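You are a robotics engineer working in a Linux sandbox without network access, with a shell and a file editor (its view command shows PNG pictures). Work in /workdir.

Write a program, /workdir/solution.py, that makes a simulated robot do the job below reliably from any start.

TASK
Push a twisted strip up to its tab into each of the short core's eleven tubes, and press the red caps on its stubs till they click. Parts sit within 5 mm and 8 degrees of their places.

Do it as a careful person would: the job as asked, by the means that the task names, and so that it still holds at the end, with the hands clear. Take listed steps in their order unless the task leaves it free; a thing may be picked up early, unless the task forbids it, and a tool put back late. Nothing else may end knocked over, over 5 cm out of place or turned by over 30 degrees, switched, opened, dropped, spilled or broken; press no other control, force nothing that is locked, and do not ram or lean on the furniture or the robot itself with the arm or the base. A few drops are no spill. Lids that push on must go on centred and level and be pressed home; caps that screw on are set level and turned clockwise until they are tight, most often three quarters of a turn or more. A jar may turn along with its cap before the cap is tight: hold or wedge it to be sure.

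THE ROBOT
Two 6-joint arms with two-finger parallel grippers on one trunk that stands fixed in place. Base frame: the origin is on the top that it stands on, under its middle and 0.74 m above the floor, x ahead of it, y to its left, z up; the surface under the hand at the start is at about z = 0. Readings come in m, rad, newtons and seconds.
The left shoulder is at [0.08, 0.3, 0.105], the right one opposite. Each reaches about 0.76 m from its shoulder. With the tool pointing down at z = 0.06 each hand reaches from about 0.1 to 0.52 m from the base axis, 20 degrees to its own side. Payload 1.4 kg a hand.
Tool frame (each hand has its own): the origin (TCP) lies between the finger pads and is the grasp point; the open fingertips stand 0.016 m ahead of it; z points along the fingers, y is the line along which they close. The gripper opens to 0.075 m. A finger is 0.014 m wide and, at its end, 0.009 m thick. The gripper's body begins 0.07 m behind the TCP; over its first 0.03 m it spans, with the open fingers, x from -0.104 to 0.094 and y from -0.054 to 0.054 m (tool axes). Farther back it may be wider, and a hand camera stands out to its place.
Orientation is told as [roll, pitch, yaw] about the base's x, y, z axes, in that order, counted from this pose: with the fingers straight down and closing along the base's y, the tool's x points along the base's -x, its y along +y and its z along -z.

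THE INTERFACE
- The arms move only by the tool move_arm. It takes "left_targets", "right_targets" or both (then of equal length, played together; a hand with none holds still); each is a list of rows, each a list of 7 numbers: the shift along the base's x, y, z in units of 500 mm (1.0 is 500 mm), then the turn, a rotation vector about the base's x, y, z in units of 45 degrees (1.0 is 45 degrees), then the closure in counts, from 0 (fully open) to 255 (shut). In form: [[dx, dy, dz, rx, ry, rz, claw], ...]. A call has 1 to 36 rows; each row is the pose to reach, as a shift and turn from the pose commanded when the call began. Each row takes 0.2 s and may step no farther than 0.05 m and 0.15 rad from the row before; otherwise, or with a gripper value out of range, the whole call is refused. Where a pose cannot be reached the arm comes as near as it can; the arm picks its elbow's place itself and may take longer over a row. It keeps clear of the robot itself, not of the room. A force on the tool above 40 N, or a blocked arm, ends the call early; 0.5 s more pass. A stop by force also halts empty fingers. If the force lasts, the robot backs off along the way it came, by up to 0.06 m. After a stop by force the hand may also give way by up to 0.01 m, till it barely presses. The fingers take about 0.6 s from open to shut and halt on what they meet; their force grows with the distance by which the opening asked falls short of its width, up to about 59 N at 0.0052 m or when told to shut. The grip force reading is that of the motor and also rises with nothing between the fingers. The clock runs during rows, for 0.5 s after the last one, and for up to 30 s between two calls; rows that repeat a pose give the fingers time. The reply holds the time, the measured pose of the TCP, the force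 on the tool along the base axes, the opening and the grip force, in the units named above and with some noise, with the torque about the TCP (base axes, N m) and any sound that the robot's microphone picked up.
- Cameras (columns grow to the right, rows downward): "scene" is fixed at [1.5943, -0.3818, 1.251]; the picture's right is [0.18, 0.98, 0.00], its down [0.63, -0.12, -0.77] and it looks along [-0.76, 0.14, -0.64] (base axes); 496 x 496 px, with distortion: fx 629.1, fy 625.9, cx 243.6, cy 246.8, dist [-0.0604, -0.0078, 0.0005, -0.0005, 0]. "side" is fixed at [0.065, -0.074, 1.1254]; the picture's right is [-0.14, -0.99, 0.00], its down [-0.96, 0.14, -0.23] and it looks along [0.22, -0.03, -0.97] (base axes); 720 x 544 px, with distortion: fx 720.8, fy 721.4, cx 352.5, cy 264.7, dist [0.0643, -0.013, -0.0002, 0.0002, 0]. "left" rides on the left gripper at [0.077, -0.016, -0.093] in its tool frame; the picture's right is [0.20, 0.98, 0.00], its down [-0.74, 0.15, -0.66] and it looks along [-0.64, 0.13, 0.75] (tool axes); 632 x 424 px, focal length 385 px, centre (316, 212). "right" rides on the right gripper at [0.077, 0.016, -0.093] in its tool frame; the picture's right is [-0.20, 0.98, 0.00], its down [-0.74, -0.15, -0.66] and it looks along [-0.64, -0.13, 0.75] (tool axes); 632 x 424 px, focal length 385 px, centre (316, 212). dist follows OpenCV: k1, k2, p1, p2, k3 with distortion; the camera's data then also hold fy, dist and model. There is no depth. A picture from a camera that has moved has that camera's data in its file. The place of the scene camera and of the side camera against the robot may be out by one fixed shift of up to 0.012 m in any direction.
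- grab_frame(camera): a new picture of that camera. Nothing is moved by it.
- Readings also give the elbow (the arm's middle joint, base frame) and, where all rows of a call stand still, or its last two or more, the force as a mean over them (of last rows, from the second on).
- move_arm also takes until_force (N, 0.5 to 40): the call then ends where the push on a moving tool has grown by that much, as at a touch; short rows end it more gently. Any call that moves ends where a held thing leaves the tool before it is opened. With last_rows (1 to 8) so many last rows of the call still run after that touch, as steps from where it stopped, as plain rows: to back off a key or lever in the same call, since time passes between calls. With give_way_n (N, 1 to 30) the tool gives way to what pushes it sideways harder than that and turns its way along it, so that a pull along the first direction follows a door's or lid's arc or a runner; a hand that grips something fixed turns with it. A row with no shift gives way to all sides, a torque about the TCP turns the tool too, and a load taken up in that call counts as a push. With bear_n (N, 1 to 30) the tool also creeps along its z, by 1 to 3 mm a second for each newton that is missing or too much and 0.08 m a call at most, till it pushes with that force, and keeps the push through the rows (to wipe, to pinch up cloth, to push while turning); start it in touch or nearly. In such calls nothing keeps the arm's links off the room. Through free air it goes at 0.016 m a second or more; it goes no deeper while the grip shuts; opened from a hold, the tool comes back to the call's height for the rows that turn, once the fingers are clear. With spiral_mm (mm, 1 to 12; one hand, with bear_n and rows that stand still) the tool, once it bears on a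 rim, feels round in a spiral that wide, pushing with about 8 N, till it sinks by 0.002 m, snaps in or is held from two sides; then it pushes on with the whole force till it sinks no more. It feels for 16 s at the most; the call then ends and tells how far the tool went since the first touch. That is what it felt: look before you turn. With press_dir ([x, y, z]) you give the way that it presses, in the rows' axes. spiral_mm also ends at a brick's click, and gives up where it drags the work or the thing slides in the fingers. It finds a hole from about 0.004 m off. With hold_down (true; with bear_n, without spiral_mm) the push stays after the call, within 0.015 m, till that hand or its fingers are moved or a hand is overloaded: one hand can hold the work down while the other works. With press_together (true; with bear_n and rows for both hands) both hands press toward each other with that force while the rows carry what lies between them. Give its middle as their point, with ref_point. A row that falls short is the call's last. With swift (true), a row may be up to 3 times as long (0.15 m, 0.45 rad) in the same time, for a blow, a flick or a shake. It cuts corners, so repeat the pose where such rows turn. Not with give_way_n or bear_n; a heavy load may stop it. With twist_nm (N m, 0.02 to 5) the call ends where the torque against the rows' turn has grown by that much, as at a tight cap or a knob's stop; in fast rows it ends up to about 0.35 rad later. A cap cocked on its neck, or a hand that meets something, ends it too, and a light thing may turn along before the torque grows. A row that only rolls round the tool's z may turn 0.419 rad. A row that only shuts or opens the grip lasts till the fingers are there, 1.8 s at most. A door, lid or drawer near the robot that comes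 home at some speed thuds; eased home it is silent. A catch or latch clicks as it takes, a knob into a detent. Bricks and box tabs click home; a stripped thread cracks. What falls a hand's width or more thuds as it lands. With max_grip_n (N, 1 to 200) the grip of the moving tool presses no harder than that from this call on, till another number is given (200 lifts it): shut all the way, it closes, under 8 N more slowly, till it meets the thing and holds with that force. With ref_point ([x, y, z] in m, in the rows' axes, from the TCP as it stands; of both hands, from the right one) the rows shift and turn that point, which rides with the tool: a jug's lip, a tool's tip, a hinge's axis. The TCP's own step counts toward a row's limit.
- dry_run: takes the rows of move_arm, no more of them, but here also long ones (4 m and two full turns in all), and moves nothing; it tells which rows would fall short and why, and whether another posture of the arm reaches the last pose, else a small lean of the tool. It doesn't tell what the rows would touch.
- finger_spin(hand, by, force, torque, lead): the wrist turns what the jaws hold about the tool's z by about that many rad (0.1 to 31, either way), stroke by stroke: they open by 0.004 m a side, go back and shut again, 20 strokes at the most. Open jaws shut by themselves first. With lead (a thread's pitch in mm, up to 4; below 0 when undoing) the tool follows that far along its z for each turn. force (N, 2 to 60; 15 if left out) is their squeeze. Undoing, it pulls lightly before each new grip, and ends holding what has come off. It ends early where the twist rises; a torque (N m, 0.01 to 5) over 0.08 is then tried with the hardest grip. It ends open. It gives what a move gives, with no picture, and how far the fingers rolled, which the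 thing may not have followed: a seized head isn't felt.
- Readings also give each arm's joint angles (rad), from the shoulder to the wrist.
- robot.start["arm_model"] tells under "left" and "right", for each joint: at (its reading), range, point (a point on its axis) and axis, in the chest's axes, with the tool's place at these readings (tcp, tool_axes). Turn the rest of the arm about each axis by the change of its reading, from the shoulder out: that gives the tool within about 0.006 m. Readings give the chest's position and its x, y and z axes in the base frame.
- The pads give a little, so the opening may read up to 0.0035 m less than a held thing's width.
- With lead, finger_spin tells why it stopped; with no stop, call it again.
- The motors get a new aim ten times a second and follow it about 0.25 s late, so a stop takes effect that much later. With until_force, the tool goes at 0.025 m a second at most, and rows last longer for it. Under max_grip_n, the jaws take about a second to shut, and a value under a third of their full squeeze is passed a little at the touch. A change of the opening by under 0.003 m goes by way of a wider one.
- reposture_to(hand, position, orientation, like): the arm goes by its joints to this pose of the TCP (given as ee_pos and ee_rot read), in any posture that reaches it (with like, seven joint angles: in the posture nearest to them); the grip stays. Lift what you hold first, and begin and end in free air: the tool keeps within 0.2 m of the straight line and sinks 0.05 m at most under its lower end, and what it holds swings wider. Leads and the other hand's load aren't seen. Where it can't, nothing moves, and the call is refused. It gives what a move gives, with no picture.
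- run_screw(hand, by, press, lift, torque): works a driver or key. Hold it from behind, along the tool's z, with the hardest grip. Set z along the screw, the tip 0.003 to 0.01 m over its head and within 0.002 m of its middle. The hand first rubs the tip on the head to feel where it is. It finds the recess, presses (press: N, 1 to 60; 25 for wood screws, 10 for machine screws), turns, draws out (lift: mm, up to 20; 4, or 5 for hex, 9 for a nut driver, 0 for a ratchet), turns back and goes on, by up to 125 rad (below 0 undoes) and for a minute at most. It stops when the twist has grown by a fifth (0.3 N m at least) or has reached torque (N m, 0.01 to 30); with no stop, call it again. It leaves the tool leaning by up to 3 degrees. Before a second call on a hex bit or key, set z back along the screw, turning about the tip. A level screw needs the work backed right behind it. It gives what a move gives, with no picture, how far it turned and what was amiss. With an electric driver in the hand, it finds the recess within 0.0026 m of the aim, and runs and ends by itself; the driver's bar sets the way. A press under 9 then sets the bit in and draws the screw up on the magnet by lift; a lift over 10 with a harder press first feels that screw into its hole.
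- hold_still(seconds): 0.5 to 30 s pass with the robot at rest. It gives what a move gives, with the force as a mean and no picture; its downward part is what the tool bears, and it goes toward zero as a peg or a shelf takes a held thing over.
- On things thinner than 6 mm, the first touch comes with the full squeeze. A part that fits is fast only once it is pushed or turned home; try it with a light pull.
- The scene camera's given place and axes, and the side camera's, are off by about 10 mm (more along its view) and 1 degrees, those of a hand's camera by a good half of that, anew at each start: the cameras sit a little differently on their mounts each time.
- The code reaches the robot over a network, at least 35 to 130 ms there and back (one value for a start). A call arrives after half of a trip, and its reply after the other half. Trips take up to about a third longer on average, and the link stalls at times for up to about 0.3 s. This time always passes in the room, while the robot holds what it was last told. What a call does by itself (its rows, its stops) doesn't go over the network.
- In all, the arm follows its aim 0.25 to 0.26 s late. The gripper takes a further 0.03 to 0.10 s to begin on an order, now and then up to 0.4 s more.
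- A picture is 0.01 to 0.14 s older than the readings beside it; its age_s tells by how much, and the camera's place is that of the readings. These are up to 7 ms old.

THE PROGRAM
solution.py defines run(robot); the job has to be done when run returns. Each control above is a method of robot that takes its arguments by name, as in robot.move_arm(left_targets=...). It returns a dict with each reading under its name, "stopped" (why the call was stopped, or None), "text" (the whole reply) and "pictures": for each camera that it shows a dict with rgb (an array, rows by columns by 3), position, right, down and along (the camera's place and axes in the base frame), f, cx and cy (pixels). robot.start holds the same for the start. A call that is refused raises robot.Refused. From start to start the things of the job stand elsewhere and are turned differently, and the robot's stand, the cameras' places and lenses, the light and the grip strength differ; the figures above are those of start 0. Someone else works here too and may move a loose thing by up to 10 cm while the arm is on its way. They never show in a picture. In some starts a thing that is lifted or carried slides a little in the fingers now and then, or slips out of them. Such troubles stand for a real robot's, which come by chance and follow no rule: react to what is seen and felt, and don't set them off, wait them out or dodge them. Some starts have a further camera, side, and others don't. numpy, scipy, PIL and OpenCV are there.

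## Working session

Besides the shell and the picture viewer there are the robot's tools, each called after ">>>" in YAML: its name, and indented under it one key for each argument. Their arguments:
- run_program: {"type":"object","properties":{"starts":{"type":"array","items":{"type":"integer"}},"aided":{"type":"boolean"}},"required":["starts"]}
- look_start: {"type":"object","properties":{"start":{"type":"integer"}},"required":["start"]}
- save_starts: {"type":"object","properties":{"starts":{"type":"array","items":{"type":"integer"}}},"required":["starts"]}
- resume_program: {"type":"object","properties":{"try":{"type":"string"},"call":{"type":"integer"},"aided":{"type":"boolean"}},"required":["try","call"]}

Start 0 reads:
time_s: 0.0
left_ee_pos: [0.3972, 0.2979, 0.1317]
left_ee_rot: [-0.005, 0.002, 0.004]
left_wrist_force: [-0.2, 0.1, -0.6]
left_moment: [-0.01, 0.01, 0.0]
left_opening: 0.0751
left_grip_force: 0.1
left_joint angles: [0.003, 0.435, 0.0, 1.269, 1.442, 1.566, 0.005]
left_elbow: [0.1928, 0.3007, 0.3429]
right_ee_pos: [0.3983, -0.298, 0.1309]
right_ee_rot: [0.003, -0.002, -0.002]
right_wrist_force: [-0.3, -0.3, -0.1]
right_moment: [0.01, 0.01, -0.02]
right_opening: 0.0752
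right_grip_force: 0.1
right_joint angles: [0.003, 0.435, 0.0, 1.271, 1.435, 1.567, 0.005]
right_elbow: [0.1906, -0.3006, 0.3463]
chest position: [-0.0002, -0.0001, 0.105]
chest axes: [[1.0, 0.0, 0.0], [0.0, 1.0, 0.0], [0.0, 0.0, 1.0]]
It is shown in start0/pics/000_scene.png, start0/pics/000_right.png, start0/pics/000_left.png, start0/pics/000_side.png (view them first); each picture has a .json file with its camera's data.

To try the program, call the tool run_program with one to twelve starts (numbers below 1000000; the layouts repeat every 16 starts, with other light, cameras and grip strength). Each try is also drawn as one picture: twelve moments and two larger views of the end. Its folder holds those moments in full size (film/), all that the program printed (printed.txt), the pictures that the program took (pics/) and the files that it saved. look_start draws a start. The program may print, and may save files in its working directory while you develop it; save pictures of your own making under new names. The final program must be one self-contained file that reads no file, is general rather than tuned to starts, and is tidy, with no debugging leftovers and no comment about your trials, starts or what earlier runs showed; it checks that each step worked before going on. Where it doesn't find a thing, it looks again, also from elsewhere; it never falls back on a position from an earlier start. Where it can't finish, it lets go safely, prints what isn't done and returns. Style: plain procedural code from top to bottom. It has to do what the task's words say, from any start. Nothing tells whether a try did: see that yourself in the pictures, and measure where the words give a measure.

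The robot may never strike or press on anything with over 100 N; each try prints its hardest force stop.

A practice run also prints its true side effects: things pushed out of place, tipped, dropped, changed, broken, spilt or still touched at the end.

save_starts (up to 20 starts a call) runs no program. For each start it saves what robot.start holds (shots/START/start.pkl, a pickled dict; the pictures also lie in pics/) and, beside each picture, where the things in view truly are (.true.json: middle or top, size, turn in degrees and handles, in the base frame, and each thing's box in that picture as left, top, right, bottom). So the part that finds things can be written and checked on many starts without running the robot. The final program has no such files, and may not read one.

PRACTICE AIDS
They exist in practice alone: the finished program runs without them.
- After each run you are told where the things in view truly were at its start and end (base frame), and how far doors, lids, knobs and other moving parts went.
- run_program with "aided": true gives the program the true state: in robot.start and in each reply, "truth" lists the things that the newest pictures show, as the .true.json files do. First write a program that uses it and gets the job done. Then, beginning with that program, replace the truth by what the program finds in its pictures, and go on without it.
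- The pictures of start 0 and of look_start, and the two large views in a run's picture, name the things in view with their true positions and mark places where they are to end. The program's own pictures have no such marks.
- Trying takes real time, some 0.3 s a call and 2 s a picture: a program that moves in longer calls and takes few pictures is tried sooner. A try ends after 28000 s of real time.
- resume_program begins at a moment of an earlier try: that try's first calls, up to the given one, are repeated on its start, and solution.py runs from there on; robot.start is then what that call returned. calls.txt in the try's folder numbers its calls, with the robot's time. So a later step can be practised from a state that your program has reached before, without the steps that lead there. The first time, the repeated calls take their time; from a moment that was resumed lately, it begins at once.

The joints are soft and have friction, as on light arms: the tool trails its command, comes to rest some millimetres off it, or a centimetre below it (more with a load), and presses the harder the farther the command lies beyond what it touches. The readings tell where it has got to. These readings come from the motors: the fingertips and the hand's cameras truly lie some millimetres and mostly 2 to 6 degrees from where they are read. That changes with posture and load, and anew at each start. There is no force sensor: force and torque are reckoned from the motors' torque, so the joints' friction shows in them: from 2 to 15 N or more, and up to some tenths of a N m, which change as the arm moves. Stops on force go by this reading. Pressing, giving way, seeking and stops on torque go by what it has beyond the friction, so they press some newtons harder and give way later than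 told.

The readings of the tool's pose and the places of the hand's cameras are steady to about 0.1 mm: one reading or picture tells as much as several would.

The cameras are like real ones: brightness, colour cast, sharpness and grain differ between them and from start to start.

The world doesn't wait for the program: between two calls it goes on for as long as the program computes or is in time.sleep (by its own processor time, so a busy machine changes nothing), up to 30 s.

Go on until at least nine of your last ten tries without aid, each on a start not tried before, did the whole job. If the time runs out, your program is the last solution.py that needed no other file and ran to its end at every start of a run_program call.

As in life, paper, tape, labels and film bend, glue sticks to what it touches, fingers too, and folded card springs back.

```bash
cd /workdir; ls -laR . | head -50; cat start0/pics/*.json; nproc; free -g; python3 -c "import cv2, scipy, numpy; print(cv2.__version__, scipy.__version__, numpy.__version__)"
```

```text
.:
total 16
drwxr-xr-x  4 agent agent 4096 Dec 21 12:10 .
drwxr-xr-x 22 root  root  4096 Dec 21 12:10 ..
drwxr-xr-x  2 agent agent 4096 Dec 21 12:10 pics
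drwxr-xr-x  3 agent agent 4096 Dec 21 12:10 start0

./pics:
total 8
drwxr-xr-x 2 agent agent 4096 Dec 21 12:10 .
drwxr-xr-x 4 agent agent 4096 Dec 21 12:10 ..

./start0:
total 12
drwxr-xr-x 3 agent agent 4096 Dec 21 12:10 .
drwxr-xr-x 4 agent agent 4096 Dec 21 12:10 ..
drwxr-xr-x 2 agent agent 4096 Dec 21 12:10 pics

./start0/pics:
total 1536
drwxr-xr-x 2 agent agent   4096 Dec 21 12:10 .
drwxr-xr-x 3 agent agent   4096 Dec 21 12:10 ..
-rw-r--r-- 1 agent agent    199 Jan  1  1970 000_left.json
-rw-r--r-- 1 agent agent 284363 Jan  1  1970 000_left.png
-rw-r--r-- 1 agent agent    199 Jan  1  1970 000_right.json
-rw-r--r-- 1 agent agent 372272 Jan  1  1970 000_right.png
-rw-r--r-- 1 agent agent    277 Jan  1  1970 000_scene.json
-rw-r--r-- 1 agent agent 354515 Jan  1  1970 000_scene.png
-rw-r--r-- 1 agent agent    276 Jan  1  1970 000_side.json
-rw-r--r-- 1 agent agent 530779 Jan  1  1970 000_side.png
{"position": [0.3201, 0.2821, 0.2258], "right": [-0.2073, 0.9783, -0.0047], "down": [0.7395, 0.1598, 0.6539], "along": [0.6404, 0.1321, -0.7566], "f": 385.0, "cx": 316.0, "cy": 212.0, "age_s": 0.029}{"position": [0.3209, -0.2824, 0.2243], "right": [0.2027, 0.9792, 0.0032], "down": [0.7379, -0.1549, 0.657], "along": [0.6438, -0.1308, -0.7539], "f": 385.0, "cx": 316.0, "cy": 212.0, "age_s": 0.047}{"position": [1.5943, -0.3818, 1.251], "right": [0.1829, 0.9831, 0.0], "down": [0.6266, -0.1166, -0.7705], "along": [-0.7575, 0.1409, -0.6374], "f": 629.1, "cx": 243.6, "cy": 246.8, "fy": 625.9, "dist": [-0.0604, -0.0078, 0.0005, -0.0005, 0], "model": "radial", "age_s": 0.105}{"position": [0.065, -0.074, 1.1254], "right": [-0.1405, -0.9901, 0.0], "down": [-0.9642, 0.1368, -0.2271], "along": [0.2249, -0.0319, -0.9739], "f": 720.8, "cx": 352.5, "cy": 264.7, "fy": 721.4, "dist": [0.0643, -0.013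, -0.0002, 0.0002, 0], "model": "radial", "age_s": 0.084}2
               total        used        free      shared  buff/cache   available
Mem:               3           0           3           0           0           3
Swap:              0           0           0
4.12.0 1.16.1 2.3.5
```

View /workdir/start0/pics/000_scene.png

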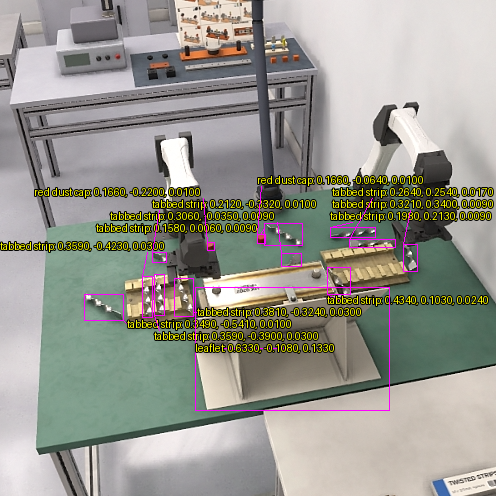

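View /workdir/start0/pics/000_side.png

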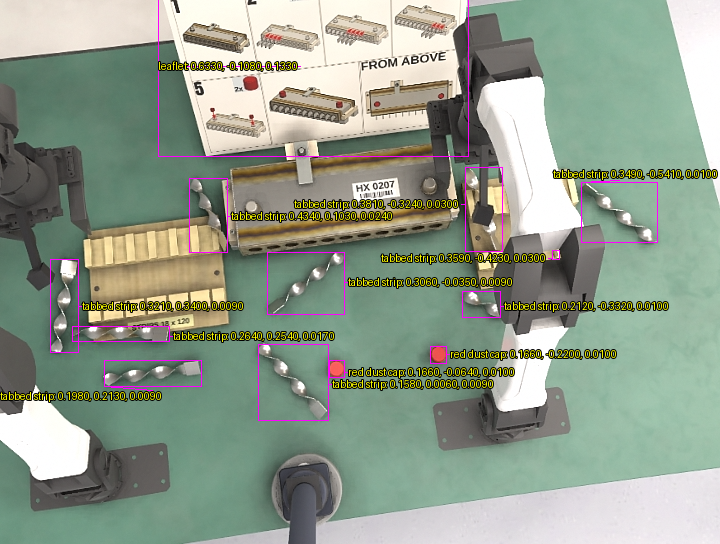

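View /workdir/start0/pics/000_left.png

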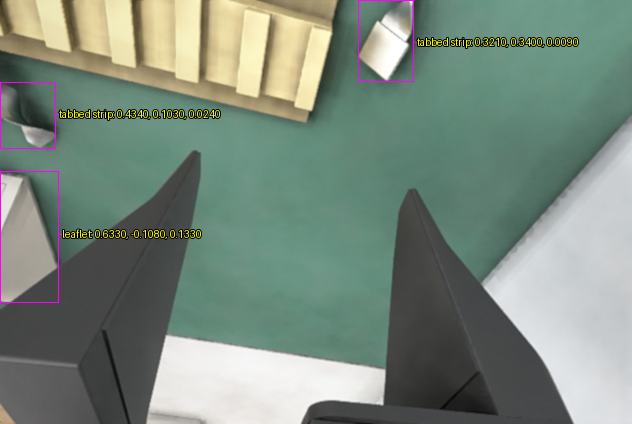

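View /workdir/start0/pics/000_right.png

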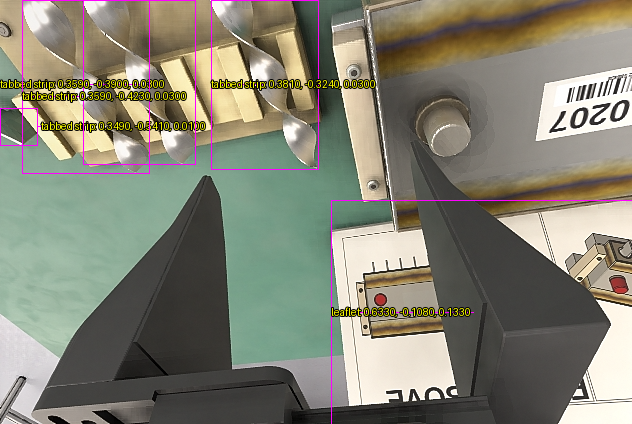

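>>> save_starts:
  starts: [0,1,2,3,4,5,6,7,8,9,10,11,12,13,14,15]

```text
shots/0: start.pkl, pics/000_scene.true.json, pics/000_right.true.json, pics/000_left.true.json, pics/000_side.true.json
shots/1: start.pkl, pics/000_scene.true.json, pics/000_right.true.json, pics/000_left.true.json, pics/000_side.true.json
shots/2: start.pkl, pics/000_scene.true.json, pics/000_right.true.json, pics/000_left.true.json, pics/000_side.true.json
shots/3: start.pkl, pics/000_scene.true.json, pics/000_right.true.json, pics/000_left.true.json, pics/000_side.true.json
shots/4: start.pkl, pics/000_scene.true.json, pics/000_right.true.json, pics/000_left.true.json, pics/000_side.true.json
shots/5: start.pkl, pics/000_scene.true.json, pics/000_right.true.json, pics/000_left.true.json, pics/000_side.true.json
shots/6: start.pkl, pics/000_scene.true.json, pics/000_right.true.json, pics/000_left.true.json, pics/000_side.true.json
shots/7: start.pkl, pics/000_scene.true.json, pics/000_right.true.json, pics/000_left.true.json, pics/000_side.true.json
shots/8: start.pkl, pics/000_scene.true.json, pics/000_right.true.json, pics/000_left.true.json, pics/000_side.true.json
shots/9: start.pkl, pics/000_scene.true.json, pics/000_right.true.json, pics/000_left.true.json, pics/000_side.true.json
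shots/10: start.pkl, pics/000_scene.true.json, pics/000_right.true.json, pics/000_left.true.json, pics/000_side.true.json
shots/11: start.pkl, pics/000_scene.true.json, pics/000_right.true.json, pics/000_left.true.json, pics/000_side.true.json
shots/12: start.pkl, pics/000_scene.true.json, pics/000_right.true.json, pics/000_left.true.json, pics/000_side.true.json
shots/13: start.pkl, pics/000_scene.true.json, pics/000_right.true.json, pics/000_left.true.json, pics/000_side.true.json
shots/14: start.pkl, pics/000_scene.true.json, pics/000_right.true.json, pics/000_left.true.json, pics/000_side.true.json
shots/15: start.pkl, pics/000_scene.true.json, pics/000_right.true.json, pics/000_left.true.json, pics/000_side.true.json
```

```bash
cd /workdir; ls shots/*/pics | head -40; cat shots/0/pics/000_side.true.json; echo; cat shots/0/pics/000_scene.true.json; python3 -c "
import pickle
d=pickle.load(open('shots/0/start.pkl','rb'))
for k,v in d.items():
    if k=='pictures':
        for c,p in v.items(): print(c,{a:(b if a!='rgb' else b.shape) for a,b in p.items()})
    else: print(k,v)
"
```

```text
shots/0/pics:
000_left.json
000_left.png
000_left.true.json
000_right.json
000_right.png
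000_right.true.json
000_scene.json
000_scene.png
000_scene.true.json
000_side.json
000_side.png
000_side.true.json

shots/1/pics:
000_left.json
000_left.png
000_left.true.json
000_right.json
000_right.png
000_right.true.json
000_scene.json
000_scene.png
000_scene.true.json
000_side.json
000_side.png
000_side.true.json

shots/10/pics:
000_left.json
000_left.png
000_left.true.json
000_right.json
000_right.png
000_right.true.json
000_scene.json
000_scene.png
000_scene.true.json
000_side.json
000_side.png
{"time_s": 0.0, "things": [{"name": "tabbed strip", "centre": [0.434, 0.103, 0.024], "size": [0.142, 0.018, 0.024], "yaw": 20.0, "tilt": 31, "foot_top_z": [-0.01, 0.057], "box": [189, 178, 227, 252]}, {"name": "tabbed strip", "centre": [0.198, 0.213, 0.009], "size": [0.142, 0.018, 0.024], "yaw": 90.0, "tilt": 132, "foot_top_z": [-0.006, 0.024], "box": [104, 360, 201, 386]}, {"name": "tabbed strip", "centre": [0.321, 0.34, 0.009], "size": [0.142, 0.018, 0.024], "yaw": 169.0, "tilt": 132, "foot_top_z": [-0.006, 0.024], "box": [50, 259, 78, 352]}, {"name": "tabbed strip", "centre": [0.306, -0.035, 0.009], "size": [0.142, 0.018, 0.024], "yaw": -60.0, "tilt": 132, "foot_top_z": [-0.006, 0.024], "box": [267, 252, 344, 314]}, {"name": "tabbed strip", "centre": [0.158, 0.006, 0.009], "size": [0.142, 0.018, 0.024], "yaw": 35.0, "tilt": 132, "foot_top_z": [-0.006, 0.024], "box": [258, 344, 328, 420]}, {"name": "tabbed strip", "centre": [0.264, 0.254, 0.017], "size": [0.142, 0.018, 0.024], "yaw": 81.0, "tilt": 75, "foot_top_z": [0.005, 0.029], "box": [72, 326, 169, 341]}, {"name": "tabbed strip", "centre": [0.381, -0.324, 0.03], "size": [0.142, 0.018, 0.024], "yaw": 10.0, "tilt": 35, "foot_top_z": [0.014, 0.045], "box": [465, 167, 502, 251]}, {"name": "tabbed strip", "centre": [0.349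, -0.541, 0.01], "size": [0.142, 0.018, 0.024], "yaw": -138.0, "tilt": 2, "foot_top_z": [-0.004, 0.025], "box": [581, 182, 657, 242]}, {"name": "tabbed strip", "centre": [0.359, -0.39, 0.03], "size": [0.142, 0.018, 0.024], "yaw": 0.0, "tilt": 0, "foot_top_z": [0.018, 0.042]}, {"name": "tabbed strip", "centre": [0.359, -0.423, 0.03], "size": [0.142, 0.018, 0.024], "yaw": 0.0, "tilt": 0, "foot_top_z": [0.018, 0.042], "box": [552, 250, 559, 259]}, {"name": "tabbed strip", "centre": [0.212, -0.332, 0.01], "size": [0.142, 0.018, 0.024], "yaw": 53.0, "tilt": 2, "foot_top_z": [-0.004, 0.025], "box": [462, 291, 500, 317]}, {"name": "red dust cap", "centre": [0.166, -0.22, 0.01], "size": [0.024, 0.024, 0.019], "yaw": 118.0, "tilt": 0, "foot_top_z": [0.0, 0.019], "box": [430, 346, 446, 363]}, {"name": "red dust cap", "centre": [0.166, -0.064, 0.01], "size": [0.024, 0.024, 0.019], "yaw": 99.0, "tilt": 0, "foot_top_z": [0.0, 0.019], "box": [329, 360, 344, 377]}, {"name": "leaflet", "centre": [0.633, -0.108, 0.133], "size": [0.42, 0.193, 0.265], "yaw": -90.0, "tilt": 0, "foot_top_z": [0.0, 0.265], "box": [158, -18, 468, 156]}]}
{"time_s": 0.0, "things": [{"name": "tabbed strip", "centre": [0.434, 0.103, 0.024], "size": [0.142, 0.018, 0.024], "yaw": 20.0, "tilt": 31, "foot_top_z": [-0.01, 0.057], "box": [327, 267, 350, 294]}, {"name": "tabbed strip", "centre": [0.198, 0.213, 0.009], "size": [0.142, 0.018, 0.024], "yaw": 90.0, "tilt": 132, "foot_top_z": [-0.006, 0.024], "box": [330, 227, 375, 237]}, {"name": "tabbed strip", "centre": [0.321, 0.34, 0.009], "size": [0.142, 0.018, 0.024], "yaw": 169.0, "tilt": 132, "foot_top_z": [-0.006, 0.024], "box": [403, 244, 417, 271]}, {"name": "tabbed strip", "centre": [0.306, -0.035, 0.009], "size": [0.142, 0.018, 0.024], "yaw": -60.0, "tilt": 132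, "foot_top_z": [-0.006, 0.024], "box": [281, 253, 301, 266]}, {"name": "tabbed strip", "centre": [0.158, 0.006, 0.009], "size": [0.142, 0.018, 0.024], "yaw": 35.0, "tilt": 132, "foot_top_z": [-0.006, 0.024], "box": [264, 223, 302, 245]}, {"name": "tabbed strip", "centre": [0.264, 0.254, 0.017], "size": [0.142, 0.018, 0.024], "yaw": 81.0, "tilt": 75, "foot_top_z": [0.005, 0.029], "box": [349, 239, 395, 247]}, {"name": "tabbed strip", "centre": [0.381, -0.324, 0.03], "size": [0.142, 0.018, 0.024], "yaw": 10.0, "tilt": 35, "foot_top_z": [0.014, 0.045], "box": [174, 278, 193, 316]}, {"name": "tabbed strip", "centre": [0.349, -0.541, 0.01], "size": [0.142, 0.018, 0.024], "yaw": -138.0, "tilt": 2, "foot_top_z": [-0.004, 0.025], "box": [84, 294, 123, 320]}, {"name": "tabbed strip", "centre": [0.359, -0.39, 0.03], "size": [0.142, 0.018, 0.024], "yaw": 0.0, "tilt": 0, "foot_top_z": [0.018, 0.042], "box": [154, 274, 164, 315]}, {"name": "tabbed strip", "centre": [0.359, -0.423, 0.03], "size": [0.142, 0.018, 0.024], "yaw": 0.0, "tilt": 0, "foot_top_z": [0.018, 0.042], "box": [142, 276, 152, 317]}, {"name": "tabbed strip", "centre": [0.212, -0.332, 0.01], "size": [0.142, 0.018, 0.024], "yaw": 53.0, "tilt": 2, "foot_top_z": [-0.004, 0.025], "box": [152, 252, 166, 262]}, {"name": "red dust cap", "centre": [0.166, -0.22, 0.01], "size": [0.024, 0.024, 0.019], "yaw": 118.0, "tilt": 0, "foot_top_z": [0.0, 0.019], "box": [207, 242, 214, 250]}, {"name": "red dust cap", "centre": [0.166, -0.064, 0.01], "size": [0.024, 0.024, 0.019], "yaw": 99.0, "tilt": 0, "foot_top_z": [0.0, 0.019], "box": [257, 234, 265, 243]}, {"name": "leaflet", "centre": [0.633, -0.108, 0.133], "size": [0.42, 0.193, 0.265], "yaw": -90.0, "tilt": 0, "foot_top_z": [0.0, 0.265], "box": [195, 287, 389, 410]}]}stopped None
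text time_s: 0.0
left_ee_pos: [0.3972, 0.2979, 0.1317]
left_ee_rot: [-0.005, 0.002, 0.004]
left_wrist_force: [-0.2, 0.1, -0.6]
left_moment: [-0.01, 0.01, 0.0]
left_opening: 0.0751
left_grip_force: 0.1
left_joint angles: [0.003, 0.435, 0.0, 1.269, 1.442, 1.566, 0.005]
left_elbow: [0.1928, 0.3007, 0.3429]
right_ee_pos: [0.3983, -0.298, 0.1309]
right_ee_rot: [0.003, -0.002, -0.002]
right_wrist_force: [-0.3, -0.3, -0.1]
right_moment: [0.01, 0.01, -0.02]
right_opening: 0.0752
right_grip_force: 0.1
right_joint angles: [0.003, 0.435, 0.0, 1.271, 1.435, 1.567, 0.005]
right_elbow: [0.1906, -0.3006, 0.3463]
chest position: [-0.0002, -0.0001, 0.105]
chest axes: [[1.0, 0.0, 0.0], [0.0, 1.0, 0.0], [0.0, 0.0, 1.0]]
time_s 0.0
left_ee_pos [0.3972, 0.2979, 0.1317]
left_ee_rot [-0.005, 0.002, 0.004]
left_wrist_force [-0.2, 0.1, -0.6]
left_moment [-0.01, 0.01, 0.0]
left_opening 0.0751
left_grip_force 0.1
left_joint angles [0.003, 0.435, 0.0, 1.269, 1.442, 1.566, 0.005]
left_elbow [0.1928, 0.3007, 0.3429]
right_ee_pos [0.3983, -0.298, 0.1309]
right_ee_rot [0.003, -0.002, -0.002]
right_wrist_force [-0.3, -0.3, -0.1]
right_moment [0.01, 0.01, -0.02]
right_opening 0.0752
right_grip_force 0.1
right_joint angles [0.003, 0.435, 0.0, 1.271, 1.435, 1.567, 0.005]
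right_elbow [0.1906, -0.3006, 0.3463]
chest position [-0.0002, -0.0001, 0.105]
chest axes [[1.0, 0.0, 0.0], [0.0, 1.0, 0.0], [0.0, 0.0, 1.0]]
scene {'position': array([ 1.5943, -0.3818,  1.251 ]), 'right': array([0.1829, 0.9831, 0.    ]), 'down': array([ 0.6266, -0.1166, -0.7705]), 'along': array([-0.7575,  0.1409, -0.6374]), 'f': 629.1, 'cx': 243.6, 'cy': 246.8, 'fy': 625.9, 'dist': array([-0.0604, -0.0078,  0.0005, -0.0005,  0.    ]), 'model': 'radial', 'age_s': 0.105, 'rgb': (496, 496, 3)}
right {'position': array([ 0.3209, -0.2824,  0.2243]), 'right': array([0.2027, 0.9792, 0.0032]), 'down': array([ 0.7379, -0.1549,  0.657 ]), 'along': array([ 0.6438, -0.1308, -0.7539]), 'f': 385.0, 'cx': 316.0, 'cy': 212.0, 'age_s': 0.047, 'rgb': (424, 632, 3)}
left {'position': array([0.3201, 0.2821, 0.2258]), 'right': array([-0.2073,  0.9783, -0.0047]), 'down': array([0.7395, 0.1598, 0.6539]), 'along': array([ 0.6404,  0.1321, -0.7566]), 'f': 385.0, 'cx': 316.0, 'cy': 212.0, 'age_s': 0.029, 'rgb': (424, 632, 3)}
side {'position': array([ 0.065 , -0.074 ,  1.1254]), 'right': array([-0.1405, -0.9901,  0.    ]), 'down': array([-0.9642,  0.1368, -0.2271]), 'along': array([ 0.2249, -0.0319, -0.9739]), 'f': 720.8, 'cx': 352.5, 'cy': 264.7, 'fy': 721.4, 'dist': array([ 0.0643, -0.013 , -0.0002,  0.0002,  0.    ]), 'model': 'radial', 'age_s': 0.084, 'rgb': (544, 720, 3)}
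arm_model {'left': {'at': [0.00332, 0.43389, 0.0, 1.26833, 1.44147, 1.56626, 0.00593], 'range': [[-2.58309, 3.01942], [-1.53589, 2.05949], [0.0, 0.0], [0.03491, 3.05433], [-1.53589, 1.53589], [0.03491, 3.10669], [-2.05949, 2.05949]], 'point': [[0.06, 0.3, -0.0409], [0.08, 0.2999, 0.0], [0.08, 0.2999, 0.0], [0.191, 0.2995, 0.2396], [0.4417, 0.2987, 0.2669], [0.4811, 0.2986, 0.1928], [0.4415, 0.2986, 0.1576]], 'axis': [[0.0, 0.0, -1.0], [0.0034, 1.0, 0.0], [0.0, 0.0, 0.0], [0.0034, 1.0, 0.0], [0.0034, 1.0, 0.0], [1.0, -0.0034, -0.0022], [0.0023, 0.0045, 1.0]], 'slides': [False, False, False, False, False, False, False], 'tcp': [0.3972, 0.2979, 0.0267], 'tool_axes': [[-1.0, -0.0026, 0.0023], [-0.0026, 1.0, -0.0045], [-0.0023, -0.0045, -1.0]]}, 'right': {'at': [0.00367, 0.43441, 0.0, 1.27095, 1.43501, 1.56748, 0.00559], 'range': [[-2.58309, 3.01942], [-1.53589, 2.05949], [0.0, 0.0], [0.03491, 3.05433], [-1.53589, 1.53589], [0.03491, 3.10669], [-2.05949, 2.05949]], 'point': [[0.06, -0.3, -0.0409], [0.08, -0.2999, 0.0], [0.08, -0.2999, 0.0], [0.1911, -0.2995, 0.2395], [0.442, -0.2986, 0.2661], [0.4815, -0.2985, 0.1921], [0.4421, -0.2985, 0.1568]], 'axis': [[0.0, 0.0, 1.0], [-0.0036, 1.0, 0.0], [0.0, 0.0, 0.0], [-0.0036, 1.0, 0.0], [-0.0036, 1.0, 0.0], [-1.0, -0.0036, -0.0012], [0.0012, 0.0034, -1.0]], 'slides': [False, False, False, False, False, False, False], 'tcp': [0.3982, -0.298, 0.0258], 'tool_axes': [[-1.0, 0.0019, -0.0012], [0.0019, 1.0, 0.0034], [0.0012, 0.0034, -1.0]]}}
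```

```bash
cd /workdir; mkdir -p v; python3 -c "
import cv2, numpy as np, os
ims=[]
for s in range(16):
    p=f'shots/{s}/pics/000_side.png'
    ims.append(cv2.imread(p))
for k in range(4):
    m=np.vstack([np.hstack(ims[4*k:4*k+2]),np.hstack(ims[4*k+2:4*k+4])])
    cv2.imwrite(f'v/side{k}.png',m)
im=cv2.imread('shots/0/pics/000_side.png')
cv2.imwrite('v/a.png',cv2.resize(im[0:280,140:500],None,fx=4,fy=4,interpolation=cv2.INTER_CUBIC))
"
```

```text
(no output)
```

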